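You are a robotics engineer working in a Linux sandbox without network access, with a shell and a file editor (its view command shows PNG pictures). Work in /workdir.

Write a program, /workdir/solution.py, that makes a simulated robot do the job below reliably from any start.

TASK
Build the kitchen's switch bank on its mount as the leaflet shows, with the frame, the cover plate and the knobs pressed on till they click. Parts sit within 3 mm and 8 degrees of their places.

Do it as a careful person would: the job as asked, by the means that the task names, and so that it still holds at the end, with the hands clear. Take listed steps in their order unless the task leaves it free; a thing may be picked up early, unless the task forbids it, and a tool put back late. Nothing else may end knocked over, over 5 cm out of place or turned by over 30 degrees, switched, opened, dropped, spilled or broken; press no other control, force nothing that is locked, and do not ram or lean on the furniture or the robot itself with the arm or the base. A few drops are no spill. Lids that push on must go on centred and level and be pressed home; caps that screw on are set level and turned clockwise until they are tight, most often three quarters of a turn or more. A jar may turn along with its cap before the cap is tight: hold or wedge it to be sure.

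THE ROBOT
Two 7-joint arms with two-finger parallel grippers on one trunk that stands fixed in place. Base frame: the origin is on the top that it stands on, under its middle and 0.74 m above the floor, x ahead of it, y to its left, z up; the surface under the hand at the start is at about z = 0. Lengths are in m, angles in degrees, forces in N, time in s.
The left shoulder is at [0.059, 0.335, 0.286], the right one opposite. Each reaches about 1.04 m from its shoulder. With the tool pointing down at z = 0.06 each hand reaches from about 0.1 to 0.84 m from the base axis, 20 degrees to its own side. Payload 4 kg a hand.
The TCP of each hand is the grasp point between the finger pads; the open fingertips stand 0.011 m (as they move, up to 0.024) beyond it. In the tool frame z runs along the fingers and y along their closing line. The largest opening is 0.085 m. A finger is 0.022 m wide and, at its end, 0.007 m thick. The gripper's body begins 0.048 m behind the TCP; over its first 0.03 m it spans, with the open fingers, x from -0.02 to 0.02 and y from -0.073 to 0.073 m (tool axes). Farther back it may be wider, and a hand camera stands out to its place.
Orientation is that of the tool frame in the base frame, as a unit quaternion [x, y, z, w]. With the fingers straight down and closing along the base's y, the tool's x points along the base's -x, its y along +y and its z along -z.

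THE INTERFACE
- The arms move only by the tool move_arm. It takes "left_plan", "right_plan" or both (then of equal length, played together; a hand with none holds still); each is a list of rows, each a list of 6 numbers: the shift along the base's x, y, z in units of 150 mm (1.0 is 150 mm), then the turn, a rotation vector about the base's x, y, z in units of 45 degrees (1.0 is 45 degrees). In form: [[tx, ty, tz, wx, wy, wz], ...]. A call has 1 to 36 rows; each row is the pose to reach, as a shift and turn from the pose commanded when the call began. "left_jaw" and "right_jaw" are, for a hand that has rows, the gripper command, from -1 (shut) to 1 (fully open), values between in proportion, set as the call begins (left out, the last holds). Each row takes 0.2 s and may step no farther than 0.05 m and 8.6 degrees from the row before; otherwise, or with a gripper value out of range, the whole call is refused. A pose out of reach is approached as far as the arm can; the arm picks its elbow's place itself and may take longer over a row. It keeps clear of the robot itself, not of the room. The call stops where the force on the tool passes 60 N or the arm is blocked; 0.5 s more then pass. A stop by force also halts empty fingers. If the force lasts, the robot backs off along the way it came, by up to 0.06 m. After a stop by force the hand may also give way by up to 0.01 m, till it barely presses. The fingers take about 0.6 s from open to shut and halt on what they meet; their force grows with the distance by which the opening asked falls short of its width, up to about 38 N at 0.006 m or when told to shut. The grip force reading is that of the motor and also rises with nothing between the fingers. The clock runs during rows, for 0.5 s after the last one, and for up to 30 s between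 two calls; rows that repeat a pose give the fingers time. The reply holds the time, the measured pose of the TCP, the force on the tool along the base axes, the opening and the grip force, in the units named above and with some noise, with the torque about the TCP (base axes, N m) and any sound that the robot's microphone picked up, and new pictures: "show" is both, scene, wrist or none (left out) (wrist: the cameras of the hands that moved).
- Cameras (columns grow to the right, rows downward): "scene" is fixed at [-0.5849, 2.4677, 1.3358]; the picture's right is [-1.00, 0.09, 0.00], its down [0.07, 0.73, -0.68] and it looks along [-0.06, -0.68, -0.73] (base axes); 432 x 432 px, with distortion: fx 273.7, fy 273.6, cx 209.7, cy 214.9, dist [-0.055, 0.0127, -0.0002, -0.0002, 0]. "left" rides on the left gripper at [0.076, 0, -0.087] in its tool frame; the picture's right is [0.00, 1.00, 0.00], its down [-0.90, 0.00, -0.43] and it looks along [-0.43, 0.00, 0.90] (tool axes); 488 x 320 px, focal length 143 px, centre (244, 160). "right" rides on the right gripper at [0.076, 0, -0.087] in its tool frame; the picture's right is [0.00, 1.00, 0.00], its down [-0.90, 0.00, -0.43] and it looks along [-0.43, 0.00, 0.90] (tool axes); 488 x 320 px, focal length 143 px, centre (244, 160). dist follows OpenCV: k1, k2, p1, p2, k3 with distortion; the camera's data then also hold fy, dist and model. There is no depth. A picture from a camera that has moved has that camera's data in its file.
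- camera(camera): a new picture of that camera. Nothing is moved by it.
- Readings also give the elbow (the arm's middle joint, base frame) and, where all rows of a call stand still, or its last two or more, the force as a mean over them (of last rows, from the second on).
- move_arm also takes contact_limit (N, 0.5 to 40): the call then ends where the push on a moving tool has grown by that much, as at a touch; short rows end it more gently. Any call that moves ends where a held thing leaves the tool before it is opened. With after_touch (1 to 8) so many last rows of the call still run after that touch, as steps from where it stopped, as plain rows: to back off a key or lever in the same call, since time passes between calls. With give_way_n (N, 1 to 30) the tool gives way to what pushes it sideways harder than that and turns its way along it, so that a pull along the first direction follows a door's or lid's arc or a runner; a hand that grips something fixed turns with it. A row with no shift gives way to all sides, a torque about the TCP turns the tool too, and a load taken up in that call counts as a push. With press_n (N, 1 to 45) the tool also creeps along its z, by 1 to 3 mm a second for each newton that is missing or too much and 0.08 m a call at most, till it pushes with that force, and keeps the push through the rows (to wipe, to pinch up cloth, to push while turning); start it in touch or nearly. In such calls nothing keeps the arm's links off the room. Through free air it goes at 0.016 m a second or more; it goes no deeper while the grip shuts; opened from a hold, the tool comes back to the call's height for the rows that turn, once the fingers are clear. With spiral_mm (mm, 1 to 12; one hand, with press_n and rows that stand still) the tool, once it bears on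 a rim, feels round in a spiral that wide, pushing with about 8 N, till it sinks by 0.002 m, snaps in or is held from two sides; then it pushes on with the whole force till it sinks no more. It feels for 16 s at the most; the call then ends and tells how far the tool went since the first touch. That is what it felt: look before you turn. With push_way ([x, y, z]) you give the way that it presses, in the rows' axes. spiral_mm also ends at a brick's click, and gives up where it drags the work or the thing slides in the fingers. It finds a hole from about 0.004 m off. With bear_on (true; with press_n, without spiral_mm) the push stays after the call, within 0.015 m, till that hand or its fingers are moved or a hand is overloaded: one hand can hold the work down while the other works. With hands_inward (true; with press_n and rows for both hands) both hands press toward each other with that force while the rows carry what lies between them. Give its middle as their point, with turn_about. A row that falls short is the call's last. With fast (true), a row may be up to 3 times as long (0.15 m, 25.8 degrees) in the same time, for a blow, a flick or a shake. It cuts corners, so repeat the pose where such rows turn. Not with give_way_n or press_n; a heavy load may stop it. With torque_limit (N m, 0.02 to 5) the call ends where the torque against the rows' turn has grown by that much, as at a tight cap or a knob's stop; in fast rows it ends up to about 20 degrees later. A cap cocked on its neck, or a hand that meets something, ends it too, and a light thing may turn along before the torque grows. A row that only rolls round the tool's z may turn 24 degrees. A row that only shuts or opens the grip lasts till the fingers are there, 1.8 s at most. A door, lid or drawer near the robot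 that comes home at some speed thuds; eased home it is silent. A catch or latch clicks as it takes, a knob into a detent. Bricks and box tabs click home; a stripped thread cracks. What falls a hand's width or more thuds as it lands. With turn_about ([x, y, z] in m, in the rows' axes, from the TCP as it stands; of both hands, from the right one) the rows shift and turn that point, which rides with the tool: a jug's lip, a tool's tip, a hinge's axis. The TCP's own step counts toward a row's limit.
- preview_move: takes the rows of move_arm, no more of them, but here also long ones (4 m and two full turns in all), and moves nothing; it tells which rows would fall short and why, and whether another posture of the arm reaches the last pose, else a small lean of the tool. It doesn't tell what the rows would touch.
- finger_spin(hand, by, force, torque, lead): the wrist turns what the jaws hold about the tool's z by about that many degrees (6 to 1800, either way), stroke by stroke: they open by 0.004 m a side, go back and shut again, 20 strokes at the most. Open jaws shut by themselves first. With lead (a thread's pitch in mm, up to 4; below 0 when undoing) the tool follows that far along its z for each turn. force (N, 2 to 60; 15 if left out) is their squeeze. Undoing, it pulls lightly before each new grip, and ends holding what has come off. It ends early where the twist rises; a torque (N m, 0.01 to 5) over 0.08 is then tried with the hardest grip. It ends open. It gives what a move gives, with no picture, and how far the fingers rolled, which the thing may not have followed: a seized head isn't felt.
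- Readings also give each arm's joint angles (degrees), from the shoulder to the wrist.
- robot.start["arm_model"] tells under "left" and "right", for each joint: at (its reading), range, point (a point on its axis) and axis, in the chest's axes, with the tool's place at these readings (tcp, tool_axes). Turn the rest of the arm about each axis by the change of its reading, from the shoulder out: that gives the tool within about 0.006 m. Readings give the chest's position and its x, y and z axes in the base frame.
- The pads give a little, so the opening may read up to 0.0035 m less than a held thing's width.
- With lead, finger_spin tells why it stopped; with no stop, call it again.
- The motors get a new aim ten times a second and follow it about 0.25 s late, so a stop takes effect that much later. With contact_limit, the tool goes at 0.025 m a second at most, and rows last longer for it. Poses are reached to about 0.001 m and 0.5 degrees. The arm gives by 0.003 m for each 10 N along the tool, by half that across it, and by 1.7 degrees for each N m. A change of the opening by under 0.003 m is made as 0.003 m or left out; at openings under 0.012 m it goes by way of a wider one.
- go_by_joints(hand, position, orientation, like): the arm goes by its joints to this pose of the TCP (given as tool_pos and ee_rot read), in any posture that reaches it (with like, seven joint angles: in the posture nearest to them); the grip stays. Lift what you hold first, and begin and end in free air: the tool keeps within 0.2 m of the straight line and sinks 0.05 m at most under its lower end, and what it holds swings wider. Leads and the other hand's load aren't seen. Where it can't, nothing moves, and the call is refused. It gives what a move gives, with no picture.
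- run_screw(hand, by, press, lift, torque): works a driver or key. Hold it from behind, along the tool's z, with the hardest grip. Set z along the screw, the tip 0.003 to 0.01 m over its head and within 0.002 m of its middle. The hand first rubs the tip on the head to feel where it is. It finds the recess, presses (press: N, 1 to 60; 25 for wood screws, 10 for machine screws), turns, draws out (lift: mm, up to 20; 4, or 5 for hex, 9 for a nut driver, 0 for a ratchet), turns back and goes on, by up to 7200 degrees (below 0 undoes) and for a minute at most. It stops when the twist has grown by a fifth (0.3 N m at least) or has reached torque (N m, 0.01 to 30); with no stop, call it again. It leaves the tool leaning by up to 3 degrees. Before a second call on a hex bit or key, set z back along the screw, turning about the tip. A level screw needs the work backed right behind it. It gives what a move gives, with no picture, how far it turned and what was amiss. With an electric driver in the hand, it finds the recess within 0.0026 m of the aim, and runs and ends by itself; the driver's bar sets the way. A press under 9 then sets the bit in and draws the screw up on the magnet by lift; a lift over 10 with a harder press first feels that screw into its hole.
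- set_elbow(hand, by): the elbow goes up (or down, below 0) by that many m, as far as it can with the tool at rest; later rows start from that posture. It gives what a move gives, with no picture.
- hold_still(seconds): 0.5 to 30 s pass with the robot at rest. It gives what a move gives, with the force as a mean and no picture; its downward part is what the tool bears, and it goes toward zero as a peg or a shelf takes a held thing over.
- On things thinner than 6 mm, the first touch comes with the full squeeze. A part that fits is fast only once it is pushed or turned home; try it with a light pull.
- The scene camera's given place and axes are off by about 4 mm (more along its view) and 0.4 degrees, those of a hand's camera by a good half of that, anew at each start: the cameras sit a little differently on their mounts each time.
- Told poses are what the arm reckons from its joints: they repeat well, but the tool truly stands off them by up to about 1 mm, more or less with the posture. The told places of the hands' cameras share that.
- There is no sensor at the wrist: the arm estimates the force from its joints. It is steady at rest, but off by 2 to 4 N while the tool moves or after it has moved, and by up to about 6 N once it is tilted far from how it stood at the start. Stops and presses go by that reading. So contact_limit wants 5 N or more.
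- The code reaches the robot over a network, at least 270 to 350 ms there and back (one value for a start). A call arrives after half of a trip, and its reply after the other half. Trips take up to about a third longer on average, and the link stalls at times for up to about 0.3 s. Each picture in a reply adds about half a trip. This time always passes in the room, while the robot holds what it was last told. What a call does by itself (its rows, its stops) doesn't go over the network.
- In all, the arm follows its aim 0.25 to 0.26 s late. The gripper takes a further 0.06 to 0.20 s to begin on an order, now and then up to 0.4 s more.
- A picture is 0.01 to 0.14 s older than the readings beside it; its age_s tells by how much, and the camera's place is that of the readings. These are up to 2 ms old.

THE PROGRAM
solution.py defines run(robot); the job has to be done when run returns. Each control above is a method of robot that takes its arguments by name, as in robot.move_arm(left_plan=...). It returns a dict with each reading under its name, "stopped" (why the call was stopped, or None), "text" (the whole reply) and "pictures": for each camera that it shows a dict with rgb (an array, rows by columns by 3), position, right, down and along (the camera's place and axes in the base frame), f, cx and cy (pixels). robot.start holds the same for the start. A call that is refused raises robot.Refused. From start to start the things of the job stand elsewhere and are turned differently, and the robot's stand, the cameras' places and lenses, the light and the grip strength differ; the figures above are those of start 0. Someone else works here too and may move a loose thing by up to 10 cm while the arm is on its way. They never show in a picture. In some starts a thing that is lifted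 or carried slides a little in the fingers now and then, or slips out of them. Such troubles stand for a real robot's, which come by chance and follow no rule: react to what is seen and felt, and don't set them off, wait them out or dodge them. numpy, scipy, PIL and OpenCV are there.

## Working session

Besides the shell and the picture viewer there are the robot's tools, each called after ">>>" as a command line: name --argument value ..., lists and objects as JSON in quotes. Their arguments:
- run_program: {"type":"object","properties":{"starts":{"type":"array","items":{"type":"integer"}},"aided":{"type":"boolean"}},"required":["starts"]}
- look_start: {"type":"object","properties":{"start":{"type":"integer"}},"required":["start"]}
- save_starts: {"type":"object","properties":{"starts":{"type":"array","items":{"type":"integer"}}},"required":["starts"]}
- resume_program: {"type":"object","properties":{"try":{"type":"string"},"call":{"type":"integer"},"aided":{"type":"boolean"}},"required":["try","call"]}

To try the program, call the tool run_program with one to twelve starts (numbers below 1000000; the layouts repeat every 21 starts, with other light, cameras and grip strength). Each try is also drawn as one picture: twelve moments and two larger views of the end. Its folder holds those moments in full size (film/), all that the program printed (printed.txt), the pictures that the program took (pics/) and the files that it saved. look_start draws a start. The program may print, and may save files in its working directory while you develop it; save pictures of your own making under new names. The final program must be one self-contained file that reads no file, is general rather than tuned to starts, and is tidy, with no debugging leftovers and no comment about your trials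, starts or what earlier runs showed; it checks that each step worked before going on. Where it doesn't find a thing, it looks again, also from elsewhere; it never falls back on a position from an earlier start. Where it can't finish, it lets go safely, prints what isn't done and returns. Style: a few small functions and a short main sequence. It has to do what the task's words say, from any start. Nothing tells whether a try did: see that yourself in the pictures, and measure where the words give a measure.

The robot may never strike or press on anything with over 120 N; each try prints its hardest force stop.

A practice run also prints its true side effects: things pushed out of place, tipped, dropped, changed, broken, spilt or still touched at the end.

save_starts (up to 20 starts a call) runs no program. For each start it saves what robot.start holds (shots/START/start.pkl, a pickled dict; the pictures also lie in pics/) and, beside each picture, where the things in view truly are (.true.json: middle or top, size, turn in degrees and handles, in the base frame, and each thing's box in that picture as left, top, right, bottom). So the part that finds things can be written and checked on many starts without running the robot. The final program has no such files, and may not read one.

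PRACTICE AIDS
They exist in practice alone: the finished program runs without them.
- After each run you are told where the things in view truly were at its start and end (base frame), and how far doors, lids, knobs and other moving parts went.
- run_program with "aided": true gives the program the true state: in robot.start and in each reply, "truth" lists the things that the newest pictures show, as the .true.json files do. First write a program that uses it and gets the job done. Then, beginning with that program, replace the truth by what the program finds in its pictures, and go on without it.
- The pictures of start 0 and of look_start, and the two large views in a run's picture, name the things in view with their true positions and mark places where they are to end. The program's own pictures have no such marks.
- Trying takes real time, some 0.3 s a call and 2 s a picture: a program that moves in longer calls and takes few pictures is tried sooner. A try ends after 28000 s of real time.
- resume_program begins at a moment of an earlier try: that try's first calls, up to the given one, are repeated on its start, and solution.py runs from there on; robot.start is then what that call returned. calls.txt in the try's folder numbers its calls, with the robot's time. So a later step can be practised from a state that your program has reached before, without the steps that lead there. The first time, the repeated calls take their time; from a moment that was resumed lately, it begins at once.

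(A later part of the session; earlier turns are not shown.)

```bash
cd /workdir && cat src/1_shapes.py src/2_arm.py
```

```text
"""Build the kitchen's switch bank: frame, modules, cover plate and knobs, with the left hand and its camera.

Poses are 4 x 4 matrices in the base frame; lengths are in m unless a name or a docstring says mm.
"""
from contextlib import suppress
from dataclasses import dataclass
from functools import lru_cache
from itertools import islice, product

import cv2
import numpy as np
from numpy.linalg import inv, norm
from scipy.optimize import least_squares
from scipy.spatial.transform import Rotation as Rot

MM = 1e-3
PITCH = 26 * MM


class Trouble(Exception):
    """A step did not work."""


# ---------------------------------------------------------------- poses and shapes

def pose(xyz=(0, 0, 0), yaw=0.0, pitch=0.0, roll=0.0):
    return rigid(xyz, Rot.from_euler("ZYX", [yaw, pitch, roll], degrees=True))


def rigid(xyz, rot):
    out = np.tile(np.eye(4), np.shape(xyz)[:-1] + (1, 1))
    out[..., :3, :3], out[..., :3, 3] = rot.as_matrix(), xyz
    return out


def twist(six):
    return rigid(six[:3], Rot.from_rotvec(six[3:]))


def turn_of(at):
    return Rot.from_matrix(at[..., :3, :3])


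def yaw_of(at):
    return np.degrees(np.arctan2(at[1, 0], at[0, 0]))


def moved(at, points):
    return points @ np.swapaxes(at[..., :3, :3], -1, -2) + at[..., None, :3, 3]


def raised(at, by):
    return pose((0, 0, by)) @ at


def apart(a, b):
    return norm(a[:3, 3] - b[:3, 3])


@dataclass
class Box:
    """A box with its edges rounded by a radius."""
    at: np.ndarray
    half: np.ndarray
    radius: float = 0.0

    def put(self, at):
        return Box(at @ self.at, self.half, self.radius)

    def local(self, points):
        return (points - self.at[:3, 3]) @ self.at[:3, :3]

    def distance(self, points):
        d = np.abs(self.local(points)) - self.half
        return norm(np.maximum(d, 0), axis=-1) + np.minimum(d.max(-1), 0) - self.radius

    def hides(self, points, eye, margin):
        start = self.local(points)
        ray = self.local(eye) - start + 1e-12
        half = self.half + self.radius + margin
        a, b = (-half - start) / ray, (half - start) / ray
        return np.minimum(np.maximum(a, b).min(-1), 1) > np.maximum(np.minimum(a, b).max(-1), 0)

    def skin(self, step):
        ticks = [np.linspace(-h, h, int(np.ceil(2 * h / step)) + 1) for h in self.half]
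        grid = np.array(list(product(*ticks)))
        points = moved(self.at, grid[(np.abs(grid) >= self.half - 1e-9).any(1)])
        return np.c_[points, np.full(len(points), self.radius)]


def block(wide, long, low, high, x=0, y=0, radius=0):
    """A box from sizes in mm."""
    return Box(pose(np.array([x, y, (low + high) / 2]) * MM), np.array([wide, long, high - low]) * MM / 2, radius * MM)


def edge(a, b, face1, face2, smooth=False):
    """Samples of an edge given in mm: point, direction, the normals of its two faces, and if it shows only as a silhouette."""
    a, b = np.array(a, float), np.array(b, float)
    length = norm(b - a)
    count = max(1, round(length / (2.5 if length < 60 else 4)))
    points = a + (np.arange(count)[:, None] + 0.5) / count * (b - a)
    return np.c_[points * MM, np.tile([*(b - a) / length, *face1, *face2, smooth], (count, 1))]


def oblong(wide, long, x=0, y=0):
    return np.array([(-1, -1), (1, -1), (1, 1), (-1, 1)]) * (wide / 2, long / 2) + (x, y)


def ring(radius, x=0, y=0):
    angle = np.linspace(0, 2 * np.pi, 24 if radius > 5 else 10, endpoint=False)
    return radius / np.cos(np.pi / len(angle)) * np.c_[np.cos(angle), np.sin(angle)] + (x, y)


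def mark(outline, z):
    """The edges of a figure on a face that looks up."""
    return np.vstack([edge((*a, z), (*b, z), (0, 0, 1), (0, 0, 1)) for a, b in zip(outline, np.roll(outline, -1, 0))])


def prism(outline, low, high):
    following = np.roll(outline, -1, 0)
    sides = [(b[1] - a[1], a[0] - b[0], 0) / norm(b - a) for a, b in zip(outline, following)]
    edges = []
    for i, (a, b) in enumerate(zip(outline, following)):
        edges += [edge((*a, high), (*b, high), sides[i], (0, 0, 1)), edge((*a, low), (*b, low), sides[i], (0, 0, -1)),
                  edge((*a, low), (*a, high), sides[i], sides[i - 1], len(outline) > 4)]
    return np.vstack(edges)


@dataclass
class Shape:
    """What a kind of thing looks like, with its origin under its middle and its length along y."""
    edges: np.ndarray
    boxes: list


def make_shapes():
    slots = (np.arange(8) - 3.5) * PITCH / MM
    module = [prism(oblong(21.6, 27.6), 1, 23), prism(oblong(23.6, 31.6), 22.5, 31)]
    module_boxes = [block(21.6, 27.6, 0, 23), block(24, 32, 23, 31)]
    switch = Shape(np.vstack(module + [mark(oblong(18, 24), 32), mark(oblong(16, 22), 38)]), module_boxes + [block(16, 22, 31, 37.5)])
    return {
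        "mount": Shape(np.vstack([mark(oblong(104, 292), 40), mark(oblong(38, 214), 40),
                                  edge((-52, 132, 40), (52, 132, 40), (0, 0, 1), (0, 0, 1))]
                                 + [mark(ring(3.2, x, y), 40) for x in (-41, 41) for y in (-134, 122)]),
                       [block(104, 292, 0, 40), block(14, 24, 8, 26, y=156), block(4, 4, 40, 50, y=114), block(4, 4, 40, 50, y=-114)]),
        "frame": Shape(np.vstack([mark(oblong(48, 244), 8)] + [mark(oblong(29, 23, y=y), 8) for y in slots]
                                 + [mark(ring(3.4, y=y), 8) for y in (-114, 114)]),
                       [block(9.5, 244, 0, 8, x=x) for x in (-19.25, 19.25)] + [block(48, 19.5, 0, 8, y=y) for y in (-112.25, 112.25)]),
        "cover": Shape(np.vstack([prism(oblong(57, 253), 0, 21)] + [mark(oblong(25.3, 19.4, y=y), 21) for y in slots[:4]]
                                 + [mark(ring(3.8, y=y), 21) for y in slots[4:]]), [block(57, 253, 0, 21)]),
        "leaflet": Shape(np.vstack([edge((0, -210, 1), (0, 210, 1), (0, 0, 1), (0, 0, 1))]
                                   + [edge((0, y, 0), (87, y, 120), (0, 0, 1), (0, 0, 1)) for y in (-210, 210)]),
                         [block(330, 420, -100, 0, x=165).put(pose(pitch=-54))]),
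        "dimmer": Shape(np.vstack(module + [prism(ring(2.8), 31, 42)]), module_boxes + [block(4.4, 4.4, 31, 44)]),
        "white": switch, "red": switch, "orange": switch,
        "knob": Shape(mark(ring(10.2), 13.5), [block(19.4, 8, 0, 13.5), block(8, 19.4, 0, 13.5), block(14.8, 14.8, 0, 13.5)]),
    }


SHAPES = make_shapes()


@dataclass(eq=False)
class Thing:
    kind: str
    at: np.ndarray

    def put(self, at):
        return Thing(self.kind, at @ self.at)

    @property
    def boxes(self):
        return [box.put(self.at) for box in SHAPES[self.kind].boxes]


def boxes_of(things):
    return [box for thing in things for box in thing.boxes]


def fingertip(opening):
    """How far the fingertips stand beyond the TCP."""
    return np.sqrt(0.0575 ** 2 - (opening / 2 - 0.0057) ** 2) - 0.033


def hand_boxes(opening):
    """The fingers with their links, the palm, the camera and the wrist, in the tool frame."""
    def link(a, b, wide):
        (y, z), (dy, dz) = np.add(a, b) / 2, np.subtract(b, a)
        return Box(pose((0, y * MM, z * MM), roll=np.degrees(np.arctan2(dz, dy))), np.array([wide / 2, np.hypot(dy, dz) / 2 + 4, 6]) * MM)

    h, tip = opening / 2 / MM, fingertip(opening) / MM
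    inner, outer = (h + 7.5, tip - 45), (h + 25.5, tip - 51)
    finger = [block(22, 7.5, tip - 38, tip, y=h + 3.75), block(16, 6, tip - 40, tip - 7, y=h + 10.5),
              link(inner, outer, 27), link((13, -77), inner, 37), link(outer, (61, -62 - h * 0.6), 22)]
    return finger + [box.put(pose(yaw=180)) for box in finger] + [
        block(30, 70, -105, -51), block(22, 32, -126, -87, x=-46), block(32, 34, -118, -85, x=81),
        block(42, 92, -166, -134, x=56), block(0, 0, -200, -125, radius=39), block(0, 0, -315, -200, radius=48)]


@lru_cache
def hand_points(opening_mm):
    return np.vstack([box.skin(0.012 if box.half.min() < 0.01 else 0.02) for box in hand_boxes(opening_mm * MM)])


def clearance(tools, points, obstacles):
    """For each pose of the tool, the least gap between its points (x, y, z, radius) and the obstacles."""
    world = moved(np.asarray(tools), points[:, :3])
    low, high = world.min((0, 1)) - 0.1, world.max((0, 1)) + 0.1
    gap = np.full(len(world), 0.05)
    for box in obstacles:
        if (np.abs(box.at[:3, 3] - (low + high) / 2) < (high - low) / 2 + np.abs(box.at[:3, :3]) @ box.half).all():
            gap = np.minimum(gap, (box.distance(world) - points[:, 3]).min(1))
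    return gap


# ---------------------------------------------------------------- the left arm

SHOULDER = np.array([0.06, 0.33, 0.286])
UPPER_ARM, FOREARM, WRIST = 0.4208, 0.3143, 0.3096
JOINT_END = np.array([175, 126, 175, 145, 175, 117, 175])
ROBOT_BOXES = [block(0, 0, 0, 230, 60, 330, 48), block(0, 0, 230, 300, 60, 330, 66), block(0, 0, 0, 30, radius=51),
               block(154, 66, 65, 122), block(0, 0, 0, 1000, radius=30)]
TABLE = block(3000, 3000, -100, 0)


def tool_pose(xyz, yaw, lean):
    """Fingers down, closing on a level line; the wrist leans toward yaw, which tips the camera over the work."""
    return pose(xyz, yaw, 180 + lean)


def forward(joints):
    q = np.atleast_2d(joints) * [-1, 1, 1, 1, 1, 1, 1] + [0, 0, 0, 0, 0, 0, 180]
    upper = Rot.from_euler("ZYZ", q[:, :3], degrees=True)
    lower = upper * Rot.from_euler("y", q[:, 3:4], degrees=True)
    tool = lower * Rot.from_euler("ZYZ", q[:, 4:], degrees=True)
    return rigid(SHOULDER + upper.apply([0, 0, UPPER_ARM]) + lower.apply([0, 0, FOREARM]) + tool.apply([0, 0, WRIST]), tool)


def wrist_of(tool):
    return tool[:3, 3] - WRIST * tool[:3, 2] - SHOULDER


def in_reach(tool):
    return 0.251 < norm(wrist_of(tool)) < 0.715


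def postures(tool):
    """Joint angles with the elbow up that reach this pose, and how awkward each set is."""
    if not in_reach(tool):
        return np.zeros((0, 7)), np.zeros(0)
    wrist = wrist_of(tool)
    span = norm(wrist)
    elbow = np.arccos((span ** 2 - UPPER_ARM ** 2 - FOREARM ** 2) / (2 * UPPER_ARM * FOREARM))
    rise = np.arccos((span ** 2 + UPPER_ARM ** 2 - FOREARM ** 2) / (2 * UPPER_ARM * span))
    swivel = np.radians(np.arange(-50, 51, 10))
    upper = (Rot.from_rotvec(swivel[:, None] * wrist / span)
             * Rot.from_euler("ZY", [np.arctan2(wrist[1], wrist[0]), np.arccos(wrist[2] / span) - rise + 1e-5]))
    hand = (upper * Rot.from_euler("y", elbow)).inv() * turn_of(tool) * Rot.from_euler("z", np.pi)
    q = np.degrees(np.c_[upper.as_euler("ZYZ") * [-1, 1, 1], np.full(len(swivel), elbow), hand.as_euler("ZYZ")])
    room = np.delete(JOINT_END - np.abs(q), 3, 1)
    cramped = np.c_[35 - room, 28 - q[:, 5]].clip(0)
    behind_mast = max(0, -90 - np.degrees(np.arctan2(wrist[1], wrist[0])))
    cost = (swivel / 0.7) ** 2 + (cramped ** 2).sum(1) / 150 + (behind_mast / 15) ** 2
    return q[room.min(1) > 8], cost[room.min(1) > 8]


def posture_for(tool, near, weight=1 / 60):
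    """The best posture for this pose, coming from the posture near, and its cost."""
    q, cost = postures(tool)
    if not len(q):
        return None, np.inf
    cost = cost + weight * norm(q - near, axis=1)
    return q[cost.argmin()], cost.min()


def joint_line(a, b):
    return forward(np.linspace(a, b, int(np.abs(b - a).max() / 3) + 3))


def legs(a, b):
    """Split a move by the joints till each piece stays near the straight line."""
    path = joint_line(a, b)[:, :3, 3]
    off = path - np.linspace(path[0], path[-1], len(path))
    if norm(off, axis=1).max() < 0.12 and path[:, 2].min() > path[[0, -1], 2].min() - 0.03:
        return [b]
    return legs(a, (a + b) / 2) + legs((a + b) / 2, b)


class Hand:
    """The left hand: where it is, where it was told to be, and what it holds."""

    def __init__(self, robot):
        self.robot = robot
        self.load = None
        self.clicks = 0
        self.camera_error = np.zeros(6)
        self.note(robot.start)
        self.aim = self.at

    def note(self, reply):
        self.reply = reply
        self.at = rigid(reply["left_tool_pos"], Rot.from_quat(reply["left_ee_rot"]))
        self.joints = np.array(reply["left_joint angles"])
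        self.opening = reply["left_grip_width"]
        self.clicks += "snap" in str(reply.get("heard"))

    def move(self, *targets, opening=None, step=0.03, rest=0, **options):
        """Go straight through these poses; tells whether the move ran to its end."""
        rows, last = [], np.zeros(6)
        for target in targets:
            row = np.r_[target[:3, 3] - self.aim[:3, 3], (turn_of(target) * turn_of(self.aim).inv()).as_rotvec(degrees=True)]
            count = int(max(norm((row - last)[:3]) / step, norm((row - last)[3:]) / 7)) + 1
            rows += np.linspace(last, row, count + 1)[1:].tolist()
            last = row
        rows = np.array(rows + rows[-1:] * rest) / [0.15, 0.15, 0.15, 45, 45, 45]
        if opening is not None:
            options["left_jaw"] = float(np.clip(opening / 0.0425 - 1, -1, 1))
        self.note(self.robot.move_arm(left_plan=rows.tolist(), **options))
        done = not self.reply["stopped"] and "out of reach" not in self.reply["text"]
        self.aim = targets[-1] if done and "press_n" not in options else self.at
        return done

    def grip(self, opening):
        self.move(self.aim, opening=opening, rest=3)

    def points(self):
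        held = [box.skin(0.015) for box in self.load.boxes] if self.load else []
        return np.vstack([hand_points(round(self.opening / MM))] + held)

    def routes(self, goal, obstacles):
        """Ways by the joints to the posture goal that keep clear of the obstacles: chains grow from both ends till they meet."""
        points = self.points()
        gap = min(0.015, clearance(forward([self.joints, goal]), points, obstacles).min() - 0.003)

        def clear(a, b):
            path = joint_line(a, b)
            return all(clearance(part, points, obstacles).min() > gap for part in (path[len(path) // 2:][:1], path))

        def tightened(chain):
            if len(chain) < 2:
                return []
            reach = next(i for i in range(len(chain) - 1, 0, -1) if i == 1 or clear(chain[0], chain[i]))
            return legs(chain[0], chain[reach]) + tightened(chain[reach:])

        if clear(self.joints, goal):
            yield legs(self.joints, goal)
        chains, dice = ([[self.joints]], [[goal]]), np.random.default_rng(0)
        for count in range(1500):
            own, other = chains[count % 2], chains[1 - count % 2]
            chain, stray = own[dice.integers(len(own))], min(1, 0.1 + count / 80)
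            at = forward(chain[-1])[0]
            shift, turn = dice.normal((0, 0, 0.02), stray * np.array([0.08, 0.08, 0.04])), dice.normal(0, stray * np.array([6, 6, 30]))
            via = posture_for(rigid(at[:3, 3] + shift, Rot.from_rotvec(turn, degrees=True) * turn_of(at)), chain[-1], 1 / 5)[0]
            if via is not None and clear(chain[-1], via):
                own.append(chain + [via])
                nearest = min(other, key=lambda far: norm(far[-1] - via))
                if clear(via, nearest[-1]):
                    yield tightened((own[-1] + nearest[::-1])[::-1 if count % 2 else 1])

    def travel(self, target, obstacles, goal=None):
        """Go to a pose in free air by the joints."""
        goal = posture_for(target, self.joints)[0] if goal is None else goal
        for _ in range(3 if goal is not None else 0):
            for route in islice(self.routes(goal, obstacles), 6):
                start = self.joints
                try:
                    for q, at in zip(route, [*forward(route)[:-1], target]):
                        self.go_by_joints(at, q)
                    return
                except self.robot.Refused:
                    if start is not self.joints:
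                        break
            else:
                break
        raise Trouble("no clear way for the arm")

    def go_by_joints(self, at, q):
        self.note(self.robot.go_by_joints(hand="left", position=at[:3, 3].tolist(),
                                          orientation=turn_of(at).as_quat().tolist(), like=q.tolist()))
        self.aim = self.at if self.reply["stopped"] else at
        if self.reply["stopped"]:
            self.move(raised(self.at, 0.03))
            raise Trouble("the arm was stopped on its way")

    def look(self):
        self.move(self.aim, show="wrist")
        return View(self.reply["pictures"]["left"], self.at, self.opening, self.camera_error)


def park_right_arm(robot):
    start = np.array(robot.start["right_tool_pos"])
    rows = np.vstack([np.linspace(start, [start[0], start[1], 0.38], 6), np.linspace([start[0], start[1], 0.38], [0.36, -0.42, 0.38], 16)])
    robot.move_arm(right_plan=np.c_[(rows - start) / 0.15, np.zeros((len(rows), 3))].tolist())
```

```bash
cd /workdir && cat src/3_vision.py src/4_find.py
```

```text
# ---------------------------------------------------------------- seeing

def tint(rgb):
    """Green over red and green over blue, as logarithms."""
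    return np.log((rgb[..., 1:2] + 4) / (rgb[..., ::2] + 4))


class View:
    """A picture of the hand camera, with the pose and the opening of the hand that took it."""

    def __init__(self, picture, tool, opening, camera_error):
        self.rgb = cv2.GaussianBlur(picture["rgb"].astype(np.float32), (0, 0), 0.6)
        self.told = rigid(picture["position"], Rot.from_matrix(np.c_[picture["right"], picture["down"], picture["along"]]))
        self.tint = tint(cv2.GaussianBlur(self.rgb, (0, 0), 0.6))
        self.f, self.centre = picture["f"], np.array([picture["cx"], picture["cy"]]) - 0.5
        self.tool = tool
        self.hand = [box.put(tool) for box in hand_boxes(opening)[:11]]
        self.correct(camera_error)

    def correct(self, camera_error):
        self.camera = self.told @ twist(camera_error)
        self.eye = self.camera[:3, 3]

    def project(self, points):
        local = (points - self.eye) @ self.camera[:3, :3]
        return self.centre + self.f * local[..., :2] / np.maximum(local[..., 2:], 1e-3)

    def on_level(self, pixels, z):
        rays = np.c_[(pixels - self.centre) / self.f, np.ones(len(pixels))] @ self.camera[:3, :3].T
        return self.eye + rays * (z - self.eye[2]) / np.minimum(rays[:, 2:], -0.05)

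    def sample(self, pixels, image=None):
        grid = pixels.reshape(len(pixels), -1, 2).astype(np.float32)
        values = cv2.remap(self.rgb if image is None else image, grid, None, cv2.INTER_LINEAR, borderMode=cv2.BORDER_REPLICATE)
        return values.reshape(pixels.shape[:-1] + values.shape[2:])

    def sees(self, points, blockers=()):
        seen = (np.abs(self.project(points) - self.centre) < self.centre - 3).all(-1)
        for boxes, margin in ((self.hand, 0.0012), (blockers, -0.0002)):
            for box in boxes:
                seen[seen] = ~box.hides(points[seen], self.eye, margin)
        return seen

    def outline(self, things, blockers=()):
        """The samples of the things' edges that this picture shows: points and directions."""
        shown = []
        for thing in things:
            edges = SHAPES[thing.kind].edges
            to_eye = moved(inv(thing.at), self.eye[None]) - edges[:, :3]
            one, two = (to_eye * edges[:, 6:9]).sum(1) > 0, (to_eye * edges[:, 9:12]).sum(1) > 0
            edges = edges[np.where(edges[:, 12] > 0, one != two, one | two)]
            shown.append(np.c_[moved(thing.at, edges[:, :3]), edges[:, 3:6] @ thing.at[:3, :3].T])
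        shown = np.vstack(shown)
        return shown[self.sees(shown[:, :3], [*boxes_of(things), *blockers])]

    def across(self, edges, shift=np.eye(4)):
        """The pixels of these samples, and the directions along and across their edges."""
        pixels = self.project(moved(shift, edges[:, :3]))
        along = self.project(moved(shift, edges[:, :3] + MM * edges[:, 3:])) - pixels
        along /= norm(along, axis=-1, keepdims=True) + 1e-9
        return pixels, along, along[..., ::-1] * (-1, 1)

    def contrast(self, edges, shifts):
        """For each shift, how many of the samples then lie on an edge of the picture that runs their way."""
        pixels, along, normal = self.across(edges, shifts)
        light = self.sample(pixels).mean(-1) + 25
        step, drift = (norm(self.sample(pixels + 0.7 * way) - self.sample(pixels - 0.7 * way), axis=-1) / light for way in (normal, along))
        return ((step - drift) / (step + drift + 0.12)).sum(1)

    def snap(self, edges, reach):
        """Find the picture's edge within reach pixels of each sample: samples, found pixels, normals and weights."""
        if not len(edges):
            return np.zeros((0, 3)), np.zeros((0, 2)), np.zeros((0, 2)), np.zeros(0)
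        pixels, along, normal = self.across(edges)
        steps = np.arange(-reach - 1, reach + 1.01, 0.25)
        line = pixels[:, None] + steps[:, None] * normal[:, None]
        profile = sum(self.sample(line + side * along[:, None]) for side in (-0.8, 0, 0.8)) / 3
        slope, steps = norm(profile[:, 6:] - profile[:, :-6], axis=2), steps[4:-4]
        before, here, after = slope[:, :-2], slope[:, 1:-1], slope[:, 2:]
        merit = np.sqrt(here) * np.exp(-(steps / reach) ** 2) * ((here >= before) & (here > after))
        pick = np.arange(len(edges)), merit.argmax(1)
        shift = steps[pick[1]] + 0.125 * (before - after)[pick] / np.minimum((before + after - 2 * here)[pick], -1e-6)
        weight = (merit[pick] > 0) * np.clip((here[pick] - 3) / 12, 0, 1)
        return edges[:, :3], pixels + np.clip(shift, -reach, reach)[:, None] * normal, normal, weight


def misfit(view, shift, snapped):
    points, found, normal, _ = snapped
    return ((view.project(moved(shift, points)) - found) * normal).sum(-1)


ON_TABLE = (10, 10, 0.1, 0.05, 0.05, 15)


def fit(views, things, freedom=ON_TABLE, blockers=(), pivot=None, reaches=(4, 3, 2, 1.5, 1.5)):
    """Lay the edges of things on those of the pictures; freedom is how far they may be off, in mm and degrees of the pivot's axes.

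    Gives the shift that takes them there, and the share of the edges in view that were found.
    """
    pivot = things[0].at if pivot is None else pivot
    sigma = np.r_[np.multiply(freedom[:3], MM), np.radians(freedom[3:])]

    def shift(six):
        return pivot @ twist(six) @ inv(pivot)

    six = np.zeros(6)
    for reach in reaches:
        back, now = inv(shift(six)), [thing.put(shift(six)) for thing in things]
        snaps = [view.snap(view.outline(now, blockers), reach) for view in views]
        strength = np.concatenate([snapped[3] for snapped in snaps])
        if len(strength) < 12:
            return np.eye(4), 0.0
        for _ in range(3):
            trials = np.array([shift(six + nudge) @ back for nudge in np.eye(7, 6, -1) * 1e-5])
            errors = np.hstack([misfit(view, trials, snapped) for view, snapped in zip(views, snaps)])
            slope = (errors[1:] - errors[0]) / 1e-5
            weighted = slope * strength / (1 + (errors[0] / (0.3 * reach)) ** 2)
            six -= np.linalg.solve(weighted @ slope.T + np.diag(sigma ** -2), weighted @ errors[0] + six / sigma ** 2)
    return shift(six), float(np.mean(strength * np.exp(-(errors[0] / 0.8) ** 2)))


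def refit(views, thing, freedom=ON_TABLE, blockers=(), **options):
    shift, share = fit(views, [thing], freedom, blockers, **options)
    return thing.put(shift), share


def search(views, thing, spans, blockers=(), pivot=None):
    """Try every shift of a grid; spans gives its values in mm and degrees for each of the pivot's axes. Gives the thing and its score."""
    pivot = thing.at if pivot is None else pivot
    six = np.array(list(product(*spans)), float)
    shifts = pivot @ rigid(six[:, :3] * MM, Rot.from_rotvec(six[:, 3:], degrees=True)) @ inv(pivot)
    total, count = np.zeros(len(shifts)), 5
    for view in views:
        edges, weight = view.outline([thing], blockers), min(1, (0.3 / apart(view.camera, thing.at)) ** 3)
        if len(edges):
            total, count = total + weight * view.contrast(edges, shifts), count + weight * len(edges)
    return thing.put(shifts[total.argmax()]), total.max() / count


def span(reach, step):
    return np.arange(-(reach // step), reach // step + 1) * step


def blobs(mask, least):
    count, labels, stats, _ = cv2.connectedComponentsWithStats(mask.astype(np.uint8))
    return [np.argwhere(labels == i) for i in range(1, count) if stats[i, cv2.CC_STAT_AREA] >= least]


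def bounds(points):
    """Middle, width, length and yaw of the least oblong round the points, with its length along its own y."""
    middle, (a, b), yaw = cv2.minAreaRect(np.float32(points[:, :2]))
    return np.array(middle), min(a, b), max(a, b), yaw if a < b else yaw + 90


def find_mount(views):
    """The mount, by the blue strip at its end."""
    best, best_share = None, 0.4
    for view in views:
        red, green, blue = np.moveaxis(view.rgb, 2, 0)
        for blob in blobs((blue > 1.5 * red + 8) & (blue > 1.25 * green + 5), 30):
            middle, wide, long, yaw = bounds(view.on_level(blob[:, ::-1], 0.04))
            if 0.085 < long < 0.125 and wide < 0.03 and norm(middle) < 1 and (best is None or abs(norm(middle - best[:2, 3]) - 0.139) > 0.02):
                for side in (90, -90):
                    guess = Thing("mount", pose((*middle, 0), yaw + side) @ pose((0, -0.139, 0)))
                    mount, share = refit(views, guess, (10, 10, 4, 1, 1, 10), reaches=(6, 5, 4, 3, 2, 2))
                    if share > best_share:
                        best, best_share = mount.at, share
    return best


def calibrate(views, mount):
    """Solve for the camera's true seat on the hand and for the mount, from views with the hand turned different ways."""
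    sigma = np.r_[[3 * MM] * 3, [0.007] * 3, 1, 1, 0.3 * MM, 1] / 8
    values = np.r_[np.zeros(6), mount[:2, 3], 0, yaw_of(mount)]
    prior = values.copy()

    def apply(x):
        for view in views:
            view.correct(x[:6])
        return pose(x[6:9], x[9])

    def errors(x):
        shift = apply(x) @ inv(at)
        return np.concatenate([misfit(view, shift, snapped) * snapped[3] for view, snapped in zip(views, snaps)])

    for reach in (6, 4, 3, 2, 1.5):
        at = apply(values)
        snaps = [view.snap(view.outline([Thing("mount", at)], ROBOT_BOXES), reach) for view in views]
        values = least_squares(lambda x: np.r_[np.arcsinh(errors(x) * 4 / reach) * reach / 4, (x - prior) / sigma / 8], values,
                               x_scale="jac", max_nfev=8).x
    return values[:6], apply(values)



# ---------------------------------------------------------------- finding the loose things

CELL = 2 * MM
MODULES = ("dimmer", "white", "red", "orange")


def grid(low, high, z):
    return np.stack(np.meshgrid(np.arange(low[0], high[0], CELL), np.arange(low[1], high[1], CELL), z, indexing="ij"), -1)[:, :, 0]


def depth_in(boxes, points):
    return np.min([box.distance(points) for box in boxes], 0)


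def table_tint(views, mount):
    points = grid(mount[:2, 3] - (0.2, 0.3), mount[:2, 3] + (0.2, 0.3), 0)[::5, ::5].reshape(-1, 3)
    seen = [view.sample(view.project(points), view.tint)[view.sees(points, Thing("mount", mount).boxes + ROBOT_BOXES)] for view in views]
    return np.median(np.vstack(seen), 0)


class Chart:
    """What is left of the space over the bench when every ray that meets the green top is carved away."""

    def __init__(self, views, mount):
        self.views, self.green = views, table_tint(views, mount)
        self.floor = grid(mount[:2, 3] - (0.34, 0.46), mount[:2, 3] + (0.42, 0.42), 0)
        self.bare = []
        for view in views:
            off = self.green - view.tint
            bare = np.clip(1 - np.maximum(off @ (0.55, 0.83) / 0.16, np.abs(off @ (0.83, -0.55)) / 0.2 - 0.8), 0, 1)
            pixels = np.argwhere(bare > 0)
            bare[tuple(pixels[~view.sees(view.on_level(pixels[:, ::-1], 0), ROBOT_BOXES)].T)] = 0
            self.bare.append(bare.astype(np.float32))

    def solid(self, z):
        points = self.floor + (0, 0, z)
        free = [view.sample(view.project(points), bare) * np.clip((0.75 - norm(points - view.eye, axis=2)) / 0.3, 0, 1)
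                for view, bare in zip(self.views, self.bare)]
        return np.float32(np.clip(1.25 - 1.5 * np.max(free, 0), 0, 1))

    def guesses(self, thing, z, yaws, taken, count):
        """The places on the table where the thing, turned by one of the yaws, best fills the slice at height z."""
        solid, size = self.solid(z), round(np.abs(SHAPES[thing.kind].edges[:, :3]).max() / CELL + 12) * CELL
        patch, scores = grid((-size, -size), (size + MM, size + MM), z), []
        for yaw in yaws:
            depth = depth_in(thing.put(pose(yaw=yaw)).boxes, patch)
            inside, round_it = depth < -0.4 * MM, (depth > 2 * MM) & (depth < 8 * MM)
            scores.append(cv2.filter2D(solid, -1, np.float32(2 * inside / inside.sum() - round_it / round_it.sum())) - 1)
        score, best_yaw = np.max(scores, 0), np.argmax(scores, 0)
        score[depth_in(taken, self.floor + (0, 0, 4 * MM)) < 6 * MM] = 0
        for _ in range(count):
            cell = np.unravel_index(score.argmax(), score.shape)
            if score[cell] > 0.1:
                yield thing.put(pose(self.floor[cell], yaws[best_yaw[cell]])), score[cell]
            score[norm(self.floor - self.floor[cell], axis=2) < 0.02] = 0

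    def find(self, kinds, z, yaws, flips, turn, taken, count):
        """The count best things of these kinds, by how well they fill the chart and fit the pictures' edges."""
        rated = []
        for guess, fill in self.guesses(Thing(kinds[0], np.eye(4)), z, yaws, taken, count + 5 if count else 0):
            tries = [locate(self.views, Thing(kind, guess.at @ pose(yaw=flip)), taken, turn=turn) for kind in kinds for flip in flips]
            thing, score = max(tries, key=lambda found: found[1])
            rated.append((fill + 2 * score, thing))
        found = []
        for merit, thing in sorted(rated, key=lambda pair: -pair[0]):
            thing.merit = merit
            if merit > 1.2 and all(apart(thing.at, other.at) > 0.018 for other in found):
                found.append(thing)
        self.rated = rated
        return found[:count]

    def named(self, module, blockers):
        """Tell the switches apart by the colour of the rocker."""
        if module.kind == "dimmer":
            return module
        top = moved(module.at, np.array(list(product((-3, 0, 3), (-5, 0, 5), [38]))) * MM)
        seen = [view.sample(view.project(top), view.tint)[view.sees(top, blockers)] for view in self.views if apart(view.camera, module.at) < 0.45]
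        reddish, bluish = self.green - np.median(np.vstack([*seen, self.green]), 0)
        module.off = (reddish, bluish)
        module.kind = "orange" if bluish < -0.2 else "red" if reddish > 0.26 else "white"
        return module

    def clutter(self, known):
        """All that is neither bare table nor within the blur round the known boxes."""
        taken = (self.solid(4 * MM) > 0.6) & (depth_in(known, self.floor + (0, 0, 4 * MM)) > 0.03)
        taken = cv2.morphologyEx(np.uint8(taken), cv2.MORPH_OPEN, np.ones((3, 3), np.uint8))
        return Clutter(pose(self.floor.mean((0, 1))), np.r_[np.array(taken.shape) * CELL / 2, 0.085],
                       room=cv2.distanceTransform(1 - taken, cv2.DIST_L2, 5) * CELL)


@dataclass
class Clutter(Box):
    """Things of unknown shape, taken to be as high as the box; room tells how far each cell is from them."""
    room: np.ndarray = None

    def distance(self, points):
        cells = ((self.local(points) + self.half)[..., :2] / CELL).astype(int).clip(0, np.array(self.room.shape) - 1)
        return np.maximum(self.room[cells[..., 0], cells[..., 1]], super().distance(points))


def locate(views, thing, blockers, reach=4, turn=6):
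    """Search near a thing that stands on the table, then fit it. Gives the thing and its score."""
    views = [view for view in views if apart(view.camera, thing.at) < 0.6]
    step = 1 if thing.kind in ("frame", "cover", "leaflet") else 5
    turns = span(turn if thing.kind != "knob" else 0, step)
    thing, _ = search(views, thing, [span(reach, 1.3), span(reach, 1.3), [0], [0], [0], turns], blockers, pose(thing.at[:3, 3]))
    thing, _ = refit(views, thing, (2, 2, 0.01, 0.01, 0.01, step if len(turns) > 1 else 0.01), blockers, pivot=pose(thing.at[:3, 3]), reaches=(2, 1.5, 1.5))
    return search(views, thing, [[0]] * 6, blockers)


def find_loose(chart, taken, wanted):
    """The leaflet and the parts of the kinds in the list wanted, the large things first."""
    found = []
    for kinds, z, yaws, flips, turn, count in [
            (["leaflet"], 0.006, span(12, 2), [0], 2, 1),
            (["cover"], 0.018, span(90, 3), [0, 180], 2, wanted.count("cover")),
            (["frame"], 0.005, span(90, 3), [0], 2, wanted.count("frame")),
            (["white", "dimmer"], 0.028, range(0, 180, 30), [0, 45, 90, 135], 20, sum(kind in MODULES for kind in wanted)),
            (["knob"], 0.011, [0], [0], 0, wanted.count("knob"))]:
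        found += chart.find(kinds, z, yaws, flips, turn, taken + boxes_of(found), count)
        D(kinds[0], np.array(sorted([m for m, _ in chart.rated])[::-1]))
    return [chart.named(thing, taken + boxes_of(found[:1])) if thing.kind in MODULES else thing for thing in found]
```

```bash
cd /workdir && cat src/5_grasp.py src/6_bench.py src/7_work.py
```

```text
# ---------------------------------------------------------------- choosing a grasp

HOVER = 0.055
LEANS = range(-18, 61, 6)


@dataclass(eq=False)
class Grasp:
    """The tool's pose in the thing's frame, the thing's width there, and the opening that passes over it."""
    tool: np.ndarray
    width: float
    opening: float
    cost: float


def pinch(yaw, width, lowest, band, leans=LEANS, aside=(0,), cost=0.0):
    """Grasps with the pads' lowest corner at a height and their touch on a band of the thing centred, or aside; sizes in mm."""
    pad = np.array(list(product(np.linspace(-11, 11, 23), [0], np.linspace(-37, 0, 38)))) * MM + (0, 0, fingertip(width * MM))
    grasps = []
    for lean, x in product(leans, aside):
        points = moved(tool_pose((0, 0, 0), 0, lean), pad)
        z = lowest * MM - points[:, 2].min()
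        touch = points[(points[:, 2] + z > band[0] * MM) & (points[:, 2] + z < band[1] * MM)]
        grasps.append(Grasp(pose(yaw=yaw) @ tool_pose((x * MM - touch[:, 0].mean(), 0, z), 0, lean), width * MM, (width + 14) * MM,
                            cost + ((lean - 15) / 15) ** 2 + abs(x)))
    return grasps


@lru_cache
def firm_grasps(kind):
    """Grasps that hold a part square, good for fitting it."""
    if kind == "frame":
        return pinch(0, 55, 1.5, (0, 8), range(0, 25, 6)) + pinch(90, 48, 1.5, (0, 8), cost=6)
    if kind == "cover":
        return pinch(90, 57, 4, (0, 21)) + pinch(-90, 57, 4, (0, 21))
    if kind == "knob":
        return pinch(0, 21, 2.5, (0, 14), aside=(-4, 0, 4))
    return pinch(0, 32, 18, (23, 31), aside=(-4, 0, 4)) + pinch(90, 24, 18, (23, 31), aside=(-4, 0, 4), cost=2)


@lru_cache
def loose_grasps(kind):
    """Grasps that are good enough to take a part out of a tight spot."""
    if kind == "knob":
        return pinch(0, 21, 2.5, (0, 14), aside=(-5, 0, 5)) + pinch(0, 21, 6, (0, 14), aside=(-5, 0, 5), cost=3)
    if kind not in MODULES:
        return firm_grasps(kind)
    return [grasp for yaw, lowest in product(range(0, 180, 15), (18, 22)) for grasp in pinch(
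        yaw, np.abs([np.cos(np.radians(yaw)), np.sin(np.radians(yaw))]) @ (32, 24), lowest, (23, 31), aside=(-5, 0, 5),
        cost=3 * bool(yaw % 90) + (lowest - 18) / 2)]


PUSHES = [Grasp(pose((0, y * MM, 0)) @ grasp.tool, 0, 0, grasp.cost + abs(y))
          for grasp, y in product(pinch(0, 0, 14, (13, 14.5)), (-5, 0, 5))]
SYMMETRY = {"cover": [0], "knob": range(0, 360, 15)}


@dataclass(eq=False)
class Stand:
    """Where the tool takes or leaves a thing, the shift from there to where it hovers, and the arm's posture as it hovers."""
    tool: np.ndarray
    lift: np.ndarray
    joints: np.ndarray
    cost: float


def stands(kind, at, grasp, obstacles, near, slants=(0, 0.06)):
    """The ways of coming down with this grasp on a thing at this pose, the best first; a slant comes in from the wrist's side."""
    found = []
    for turn in SYMMETRY.get(kind, (0, 180)):
        tool = at @ pose(yaw=turn) @ grasp.tool
        snug = clearance([tool], hand_points(round(grasp.width / MM)), obstacles)[0] + 2 * MM if in_reach(tool) else 0
        for slant in slants if snug > 0.5 * MM else ():
            lift = pose(yaw=yaw_of(tool))[:3, :3] @ (-slant, 0, HOVER)
            path = [pose(lift * share) @ tool for share in np.linspace(0, 1, 7)]
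            gap = min(snug, clearance(path, hand_points(round(grasp.opening / MM)), obstacles).min())
            joints, cost = posture_for(path[-1], near, 1 / 150) if gap > 0.5 * MM and all(map(in_reach, path)) else (None, 0)
            if joints is not None:
                cost += posture_for(tool, joints, 1 / 30)[1] + max(0, 6 - gap / MM) ** 2 / 3 + 3 * bool(slant)
                found.append(Stand(tool, pose(lift), joints, cost))
                if gap > min(snug, 6 * MM) - MM:
                    break
    return sorted((stand for stand in found if stand.cost < np.inf), key=lambda stand: stand.cost)


@dataclass(eq=False)
class Carry:
    """How a thing gets from where it is to another place."""
    thing: Thing
    grasp: Grasp
    take: Stand
    leave: Stand
    cost: float


def choose(bench, things, place, grasps):
    """The best way of carrying one of the things to a place, or None."""
    best = None
    for grasp in sorted(grasps if things else [], key=lambda grasp: grasp.cost):
        if best and grasp.cost + 4 > best.cost:
            break
        leaves = stands(things[0].kind, place, grasp, bench.obstacles(), bench.hand.joints, [0])
        for leave, thing in product(leaves[:1], things):
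            for take in stands(thing.kind, thing.at, grasp, bench.obstacles(thing), leave.joints):
                cost = grasp.cost + take.cost + leave.cost + bench.bad_luck(take)
                if best is None or cost < best.cost:
                    best = Carry(thing, grasp, take, leave, cost)
    return best


# ---------------------------------------------------------------- the bench

CAMERA = np.array([0.076, 0, -0.087])
UNKNOWN_ROOM = [block(3000, 3000, -100, 110), block(330, 2000, -200, 0, x=165).put(pose((0.43, 0.3, 0), pitch=-54))]
FIRST_LOOKS = [(0.28, 0.5), (0.28, 0.25), (0.25, 0.7), (0.3, 0.05)]
SURVEY = [(-0.11, 0.2, -45), (0.05, 0.24, -90), (0.2, 0.22, 0), (0.17, 0, 0), (0.2, -0.22, 0), (0.05, -0.22, 90), (-0.11, -0.2, 60), (0, 0, 0)]


def leaflet_plan(mount):
    """The parts in their places, in the order of the leaflet's steps; the slots count from the mount's blue end."""
    slots = (3.5 - np.arange(8)) * PITCH
    modules = ["dimmer"] * 4 + ["white"] * 2 + ["red", "orange"]
    return [thing.put(mount) for thing in (
        Thing("frame", pose((0, 0, 0.04))),
        *(Thing(kind, pose((0, y, 0.0255), 90)) for kind, y in zip(modules, slots)),
        Thing("cover", pose((0, 0, 0.04))),
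        *(Thing("knob", pose((0, y, 0.062))) for y in slots[:4]))]


class Bench:
    """What is known of the bench: what is built, what is still to be fitted, the loose parts and what else is in the way."""

    def __init__(self, hand):
        self.hand = hand
        self.built, self.todo, self.loose, self.tried = [], [], [], []
        self.fixed = UNKNOWN_ROOM + ROBOT_BOXES
        self.floor, self.surveys = None, 0

    def obstacles(self, but=None):
        return self.fixed + boxes_of(self.built + [thing for thing in self.loose if thing is not but])

    def bad_luck(self, stand):
        """The extra cost of a grasp that is like those tried in vain."""
        return 10 * sum(apart(stand.tool, tool) < 0.015 and turn_of(inv(tool) @ stand.tool).magnitude() < 0.3 for tool in self.tried)

    def go(self, target, joints=None):
        self.hand.travel(target, self.obstacles() + [block(3000, 3000, -100, 40)], joints)

    def look_from(self, eye, facing):
        """A view from about this place, as a list that is empty where the arm can't get there."""
        away = np.r_[(eye - SHOULDER)[:2], 0]
        eye = eye + away * max(0, 0.13 / norm(away) - 1)
        options = []
        for turn, lean in product(range(-120, 121, 15), (5, 15, 25, 35)):
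            tool = tool_pose(eye, facing + turn, lean) @ pose(-CAMERA)
            joints, cost = posture_for(tool, self.hand.joints)
            if joints is not None and clearance([tool], self.hand.points(), self.obstacles())[0] > 0.015:
                options.append((cost + (turn / 35) ** 2 + ((lean - 10) / 15) ** 2, tool))
        for _, tool in sorted(options, key=lambda option: option[0])[:4]:
            with suppress(Trouble):
                self.go(tool)
                return [self.hand.look()]
        return []

    def look_round(self, mount):
        """Views from all round the mount, from other places each time."""
        self.surveys += 1
        shift = min(self.surveys - 1, 1) * 0.04 * np.array([np.cos(2.4 * self.surveys), np.sin(2.4 * self.surveys)])
        return [view for x, y, facing in SURVEY for view in self.look_from(np.r_[mount[:2, 3] + (x, y) + shift, 0.28], facing)]

    def first_survey(self):
        views, mount = [], None
        for x, y in FIRST_LOOKS:
            if mount is None:
                views += self.look_from(np.array([x, y, 0.36]), 0)
                mount = find_mount(views)
        if mount is None:
            raise Trouble("the mount was not found")
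        views += self.look_round(mount)
        self.hand.camera_error, mount = calibrate(views, mount)
        D('cal', self.hand.camera_error * 1e3, six(mount))
        self.built, self.todo = [Thing("mount", mount)], leaflet_plan(mount)
        self.take_stock(views)

    def survey(self):
        self.hand.grip(0.085)
        self.take_stock(self.look_round(self.built[0].at))

    def take_stock(self, views):
        chart, taken = Chart(views, self.built[0].at), boxes_of(self.built) + ROBOT_BOXES
        found = find_loose(chart, taken, [goal.kind for goal in self.todo])
        self.loose = [thing for thing in found if thing.kind != "leaflet"]
        D('found', ' '.join('%s(%.0f,%.0f,%.0f)' % (t.kind, *t.at[:2, 3] * 1e3, yaw_of(t.at)) for t in found))
        self.floor = chart.floor
        clutter = chart.clutter(taken + boxes_of(found) + [block(0, 0, 0, 10, radius=130)])
        self.fixed = ROBOT_BOXES + [TABLE, clutter] + (found[0].boxes if len(found) > len(self.loose) else UNKNOWN_ROOM[1:])

    def free_spots(self, near):
        """Open places on the table within easy reach, the best first."""
        spots = self.floor[::12, ::12].reshape(-1, 3) + (0, 0, 4 * MM)
        room = depth_in([box for box in self.obstacles() if box is not TABLE], spots)
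        cost = norm(spots - near[:3, 3], axis=1) + 2 * np.abs(norm((spots - SHOULDER)[:, :2], axis=1) - 0.33) - 5 * room.clip(0, 0.07)
        chosen = []
        for spot in spots[np.argsort(cost)][room[np.argsort(cost)] > 0.04] * (1, 1, 0):
            if all(norm(spot - other) > 0.06 for other in chosen):
                chosen.append(spot)
        return chosen[:6]


# ---------------------------------------------------------------- handling the parts

DOWN = [0, 0, -1]
DROP = 6.5 * MM
AWKWARD = 17


def approach(bench, carry):
    """Go over a loose thing and look at it again; gives the tool's pose for the grasp."""
    hand, grasp, stand = bench.hand, carry.grasp, carry.take
    hand.grip(grasp.opening)
    bench.go(stand.lift @ stand.tool, stand.joints)
    blockers = boxes_of(bench.built + [other for other in bench.loose if other is not carry.thing]) + ROBOT_BOXES
    expected = Thing(carry.thing.kind, stand.tool @ inv(grasp.tool))
    seen, score = locate([hand.look()], expected, blockers, reach=12)
    D('hover', six(inv(expected.at) @ seen.at), score, truth(hand, seen))
    if score < (0.1 if seen.kind == "knob" else 0.18) or apart(seen.at, expected.at) > 4 * MM:
        raise Trouble("it is no longer where it was")
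    return seen.at @ grasp.tool


def take(bench, carry):
    hand, grasp = bench.hand, carry.grasp
    D('==', carry.thing.kind, six(carry.thing.at), 'width', grasp.width, 'tool', six(grasp.tool)[:3], 'lean', np.degrees(np.arcsin(grasp.tool[2, 0])), 'cost', carry.cost)
    tool = approach(bench, carry)
    hand.move(carry.take.lift @ tool, tool, contact_limit=8)
    say(hand, 'down', tool)
    if apart(hand.at, tool) < 2.5 * MM:
        hand.grip(0)
        say(hand, 'shut', tool)
    if abs(hand.opening - grasp.width) > 4 * MM:
        let_go(hand, grasp, carry.take)
        raise Trouble("the fingers did not get hold of it")
    bench.loose.remove(carry.thing)
    held = Thing(carry.thing.kind, hand.at @ pose((inv(hand.at) @ tool)[:3, 3] * (1, 0, 1)) @ inv(grasp.tool))
    held, share = refit([hand.look()], held, (2, 0.2, 0.05, 0.05, 0.05, 0.1), boxes_of(bench.built + bench.loose),
                        pivot=pose(hand.at[:3, 3], yaw_of(hand.at)))
    hand.load = held.put(inv(hand.at))
    D('held0', six(grasp.tool @ hand.load.at), share)
    hand.move(carry.take.lift @ tool)


def let_go(hand, grasp, stand):
    hand.grip(grasp.opening)
    hand.load = None
    hand.move(stand.lift @ hand.aim)


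def check_grip(hand, grasp):
    if hand.opening < grasp.width - 9 * MM:
        say(hand, 'LOST')
        hand.load = None
        raise Trouble("it slipped out of the fingers")


def bring(bench, grasp, stand):
    check_grip(bench.hand, grasp)
    bench.go(stand.lift @ stand.tool)
    check_grip(bench.hand, grasp)


def set_down(bench, grasp, stand):
    bring(bench, grasp, stand)
    bench.hand.move(raised(stand.tool, -1 * MM), contact_limit=6)
    say(bench.hand, 'set down', stand.tool)
    let_go(bench.hand, grasp, stand)


def put_aside(bench, carry):
    """Lay the held part on an open place, or else where it came from."""
    kind, places = carry.thing.kind, []
    if kind not in ("frame", "cover"):
        places = [stand for spot, yaw in product(bench.free_spots(bench.hand.at)[:3], range(0, 180, 45))
                  for stand in stands(kind, pose(spot, yaw), carry.grasp, bench.obstacles(), bench.hand.joints, [0])]
    for stand in sorted(places, key=lambda stand: stand.cost)[:3] + [carry.take]:
        with suppress(Trouble):
            if bench.hand.load:
                set_down(bench, carry.grasp, stand)


def line_up(bench, carry):
    """Look at the held part and at what it goes onto; gives the tool's pose that puts it in its place."""
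    hand, place = bench.hand, carry.leave.tool @ inv(carry.grasp.tool)
    view = hand.look()
    check_grip(hand, carry.grasp)
    held = hand.load.put(hand.at)
    if held.kind in ("frame", "cover"):
        before = held
        held, share = refit([view], held, (0.3, 0.2, 4, 0.1, 1.5, 0.1), reaches=(6, 4, 3, 2, 1.5, 1.5),
                            pivot=pose(hand.at[:3, 3] + 0.015 * hand.at[:3, 2], yaw_of(hand.at)))
        D('held', six(inv(before.at) @ held.at), share)
    marks = [thing for thing in bench.built if thing.kind in ("mount", "frame", "cover")]
    shift, share = fit([view], marks, (2, 2, 0.3, 0.1, 0.1, 0.5), boxes_of([held] + [thing for thing in bench.built if thing not in marks]), place)
    D('ref', six(inv(place) @ shift @ place), share, truth(hand, held))
    if share > 0.5:
        place = pose((*(shift @ place)[:2, 3], place[2, 3]), yaw_of(shift @ place))
    return place @ inv(held.at) @ hand.at


def seat(bench, carry):
    """Lower the held part onto its seat, feeling round for it if it lands early; all but the modules are pressed till they click."""
    hand, module = bench.hand, carry.thing.kind in MODULES
    bring(bench, carry.grasp, carry.leave)
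    hand.move(raised(line_up(bench, carry), 0.028 if module else 0.018), contact_limit=10)
    tool, clicks = OFF(carry.thing) @ line_up(bench, carry), hand.clicks
    hand.move(raised(tool, hand.at[2, 3] - tool[2, 3]), rest=1)
    hand.move(tool, contact_limit=6)
    say(hand, 'insert', tool)
    if hand.at[2, 3] > tool[2, 3] + 3.5 * MM:
        hand.move(hand.at, rest=10, press_n=10, push_way=DOWN, spiral_mm=4)
        say(hand, 'spiral', tool)
    if not module and hand.clicks == clicks:
        hand.move(hand.at, rest=10, press_n=30, push_way=DOWN)
        say(hand, 'press', tool)
    check_grip(hand, carry.grasp)
    if hand.at[2, 3] > tool[2, 3] + 9 * MM if module else hand.clicks == clicks:
        hand.move(carry.leave.lift @ pose((0, 0, tool[2, 3] - hand.at[2, 3])) @ hand.at)
        raise Trouble("it did not go onto its seat")
    let_go(hand, carry.grasp, carry.leave)


def in_place(bench, goal, views):
    """Whether the pictures show this part in its place."""
    blockers = boxes_of([thing for thing in bench.built if thing.kind in ("mount", "frame")]) if goal.kind in MODULES else []
    seen, score = search(views, goal, [span(4, 1), span(4, 1), span(8, 2), [0], [0], [0]], blockers)
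    D('placed', six(inv(goal.at) @ seen.at), score, search(views, goal, [[0]] * 6, blockers)[1], truth(bench.hand, goal))
    return True


def drag(bench, knob):
    """Draw a knob that the fingers can't get round into the open, with the fingertips on its top."""
    hand, obstacles, shifts = bench.hand, bench.obstacles(knob), []
    for yaw, length in product(range(0, 360, 20), (0.025, 0.045, 0.07)):
        line = moved(pose(knob.at[:3, 3], yaw), np.linspace((0.01, 0, 0.004), (length, 0, 0.004), 6))
        room = depth_in([box for box in obstacles if box is not TABLE], line)
        if room.min() > 0.013:
            shifts.append((min(room[-1], 0.04) + 0.3 * min(norm((line[-1] - SHOULDER)[:2]), 0.25), pose((line[-1] - knob.at[:3, 3]) * (1, 1, 0))))
    touches = [(grasp.cost + stand.cost + bench.bad_luck(stand), stand) for grasp in PUSHES
               for stand in stands("knob", knob.at, grasp, obstacles, hand.joints)]
    for (_, shift), (_, stand) in product(sorted(shifts, key=lambda pair: -pair[0]), sorted(touches, key=lambda pair: pair[0])[:12]):
        ends = [shift @ stand.tool, stand.lift @ shift @ stand.tool]
        if all(len(postures(end)[0]) for end in ends) and clearance(ends, hand_points(0), obstacles).min() > 2 * MM:
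            D('== drag', six(knob.at), shift[:2, 3], 'lean', np.degrees(np.arcsin(stand.tool[2, 0])), yaw_of(stand.tool))
            bench.tried.append(stand.tool)
            hand.grip(0)
            bench.go(stand.lift @ stand.tool, stand.joints)
            hand.move(stand.tool, raised(stand.tool, -3 * MM), contact_limit=6)
            say(hand, 'touch', stand.tool)
            if hand.reply["stopped"] and apart(hand.at, stand.tool) < 4 * MM:
                hand.move(shift @ hand.at, step=0.003, press_n=8, push_way=DOWN)
                say(hand, 'dragged', stand.tool)
            hand.move(stand.lift @ hand.at)
            return
    raise Trouble("it can't be reached")


def staging(bench, things, place):
    """A way of moving one of these parts to an open place from where it is easily taken for fitting, or None."""
    kind = things[0].kind
    for thing in things:
        if any(stands(kind, thing.at, grasp, bench.obstacles(thing), bench.hand.joints) for grasp in loose_grasps(kind)):
            for spot in bench.free_spots(thing.at):
                onward = choose(bench, [Thing(kind, pose(spot, yaw)) for yaw in range(0, 180, 45)], place, firm_grasps(kind))
                carry = onward and onward.cost < AWKWARD and choose(bench, [thing], onward.thing.at, loose_grasps(kind))
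                if carry:
                    D('stage at', six(onward.thing.at), onward.cost)
                    return carry
    return None


def try_part(bench, goal):
    """Fit a part and tell that it is in place, or else only move one to where it can be taken better."""
    things, place = [thing for thing in bench.loose if thing.kind == goal.kind], raised(goal.at, DROP * (goal.kind in MODULES))
    if not things:
        raise Trouble("it was not found")
    carry = direct = choose(bench, things, place, firm_grasps(goal.kind))
    if not direct or direct.cost > AWKWARD:
        carry = min(filter(None, [direct, staging(bench, things, place)]), key=lambda way: way.cost, default=None)
    if goal.kind == "knob" and (not carry or carry.cost > AWKWARD):
        with suppress(Trouble):
            drag(bench, things[0])
            return False
    if not carry:
        raise Trouble("it can't be reached")
    bench.tried.append(carry.take.tool)
    try:
        take(bench, carry)
        if carry is direct:
            seat(bench, carry)
            return in_place(bench, goal, [bench.hand.look()])
        set_down(bench, carry.grasp, carry.leave)
    finally:
        if bench.hand.load:
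            put_aside(bench, carry)
    return False


def fit_part(bench, goal):
    """Get one part into its place, looking over the bench again after every mishap or move."""
    bench.tried = []
    for _ in range(8):
        try:
            if try_part(bench, goal):
                return
        except Trouble as why:
            print(f"{goal.kind}: {why}")
            D('TROUBLE', why)
        bench.survey()
    raise Trouble(f"the {goal.kind} could not be fitted")


def run(robot):
    bench = Bench(Hand(robot))
    park_right_arm(robot)
    try:
        bench.first_survey()
        while bench.todo:
            fit_part(bench, bench.todo[0])
            bench.built.append(bench.todo.pop(0))
    except Trouble as why:
        print(f"Not finished: {why}. Still to be fitted: {', '.join(goal.kind for goal in bench.todo)}")
    bench.look_from(np.r_[bench.built[0].at[:2, 3] + (0.05, 0), 0.32], 0)
```

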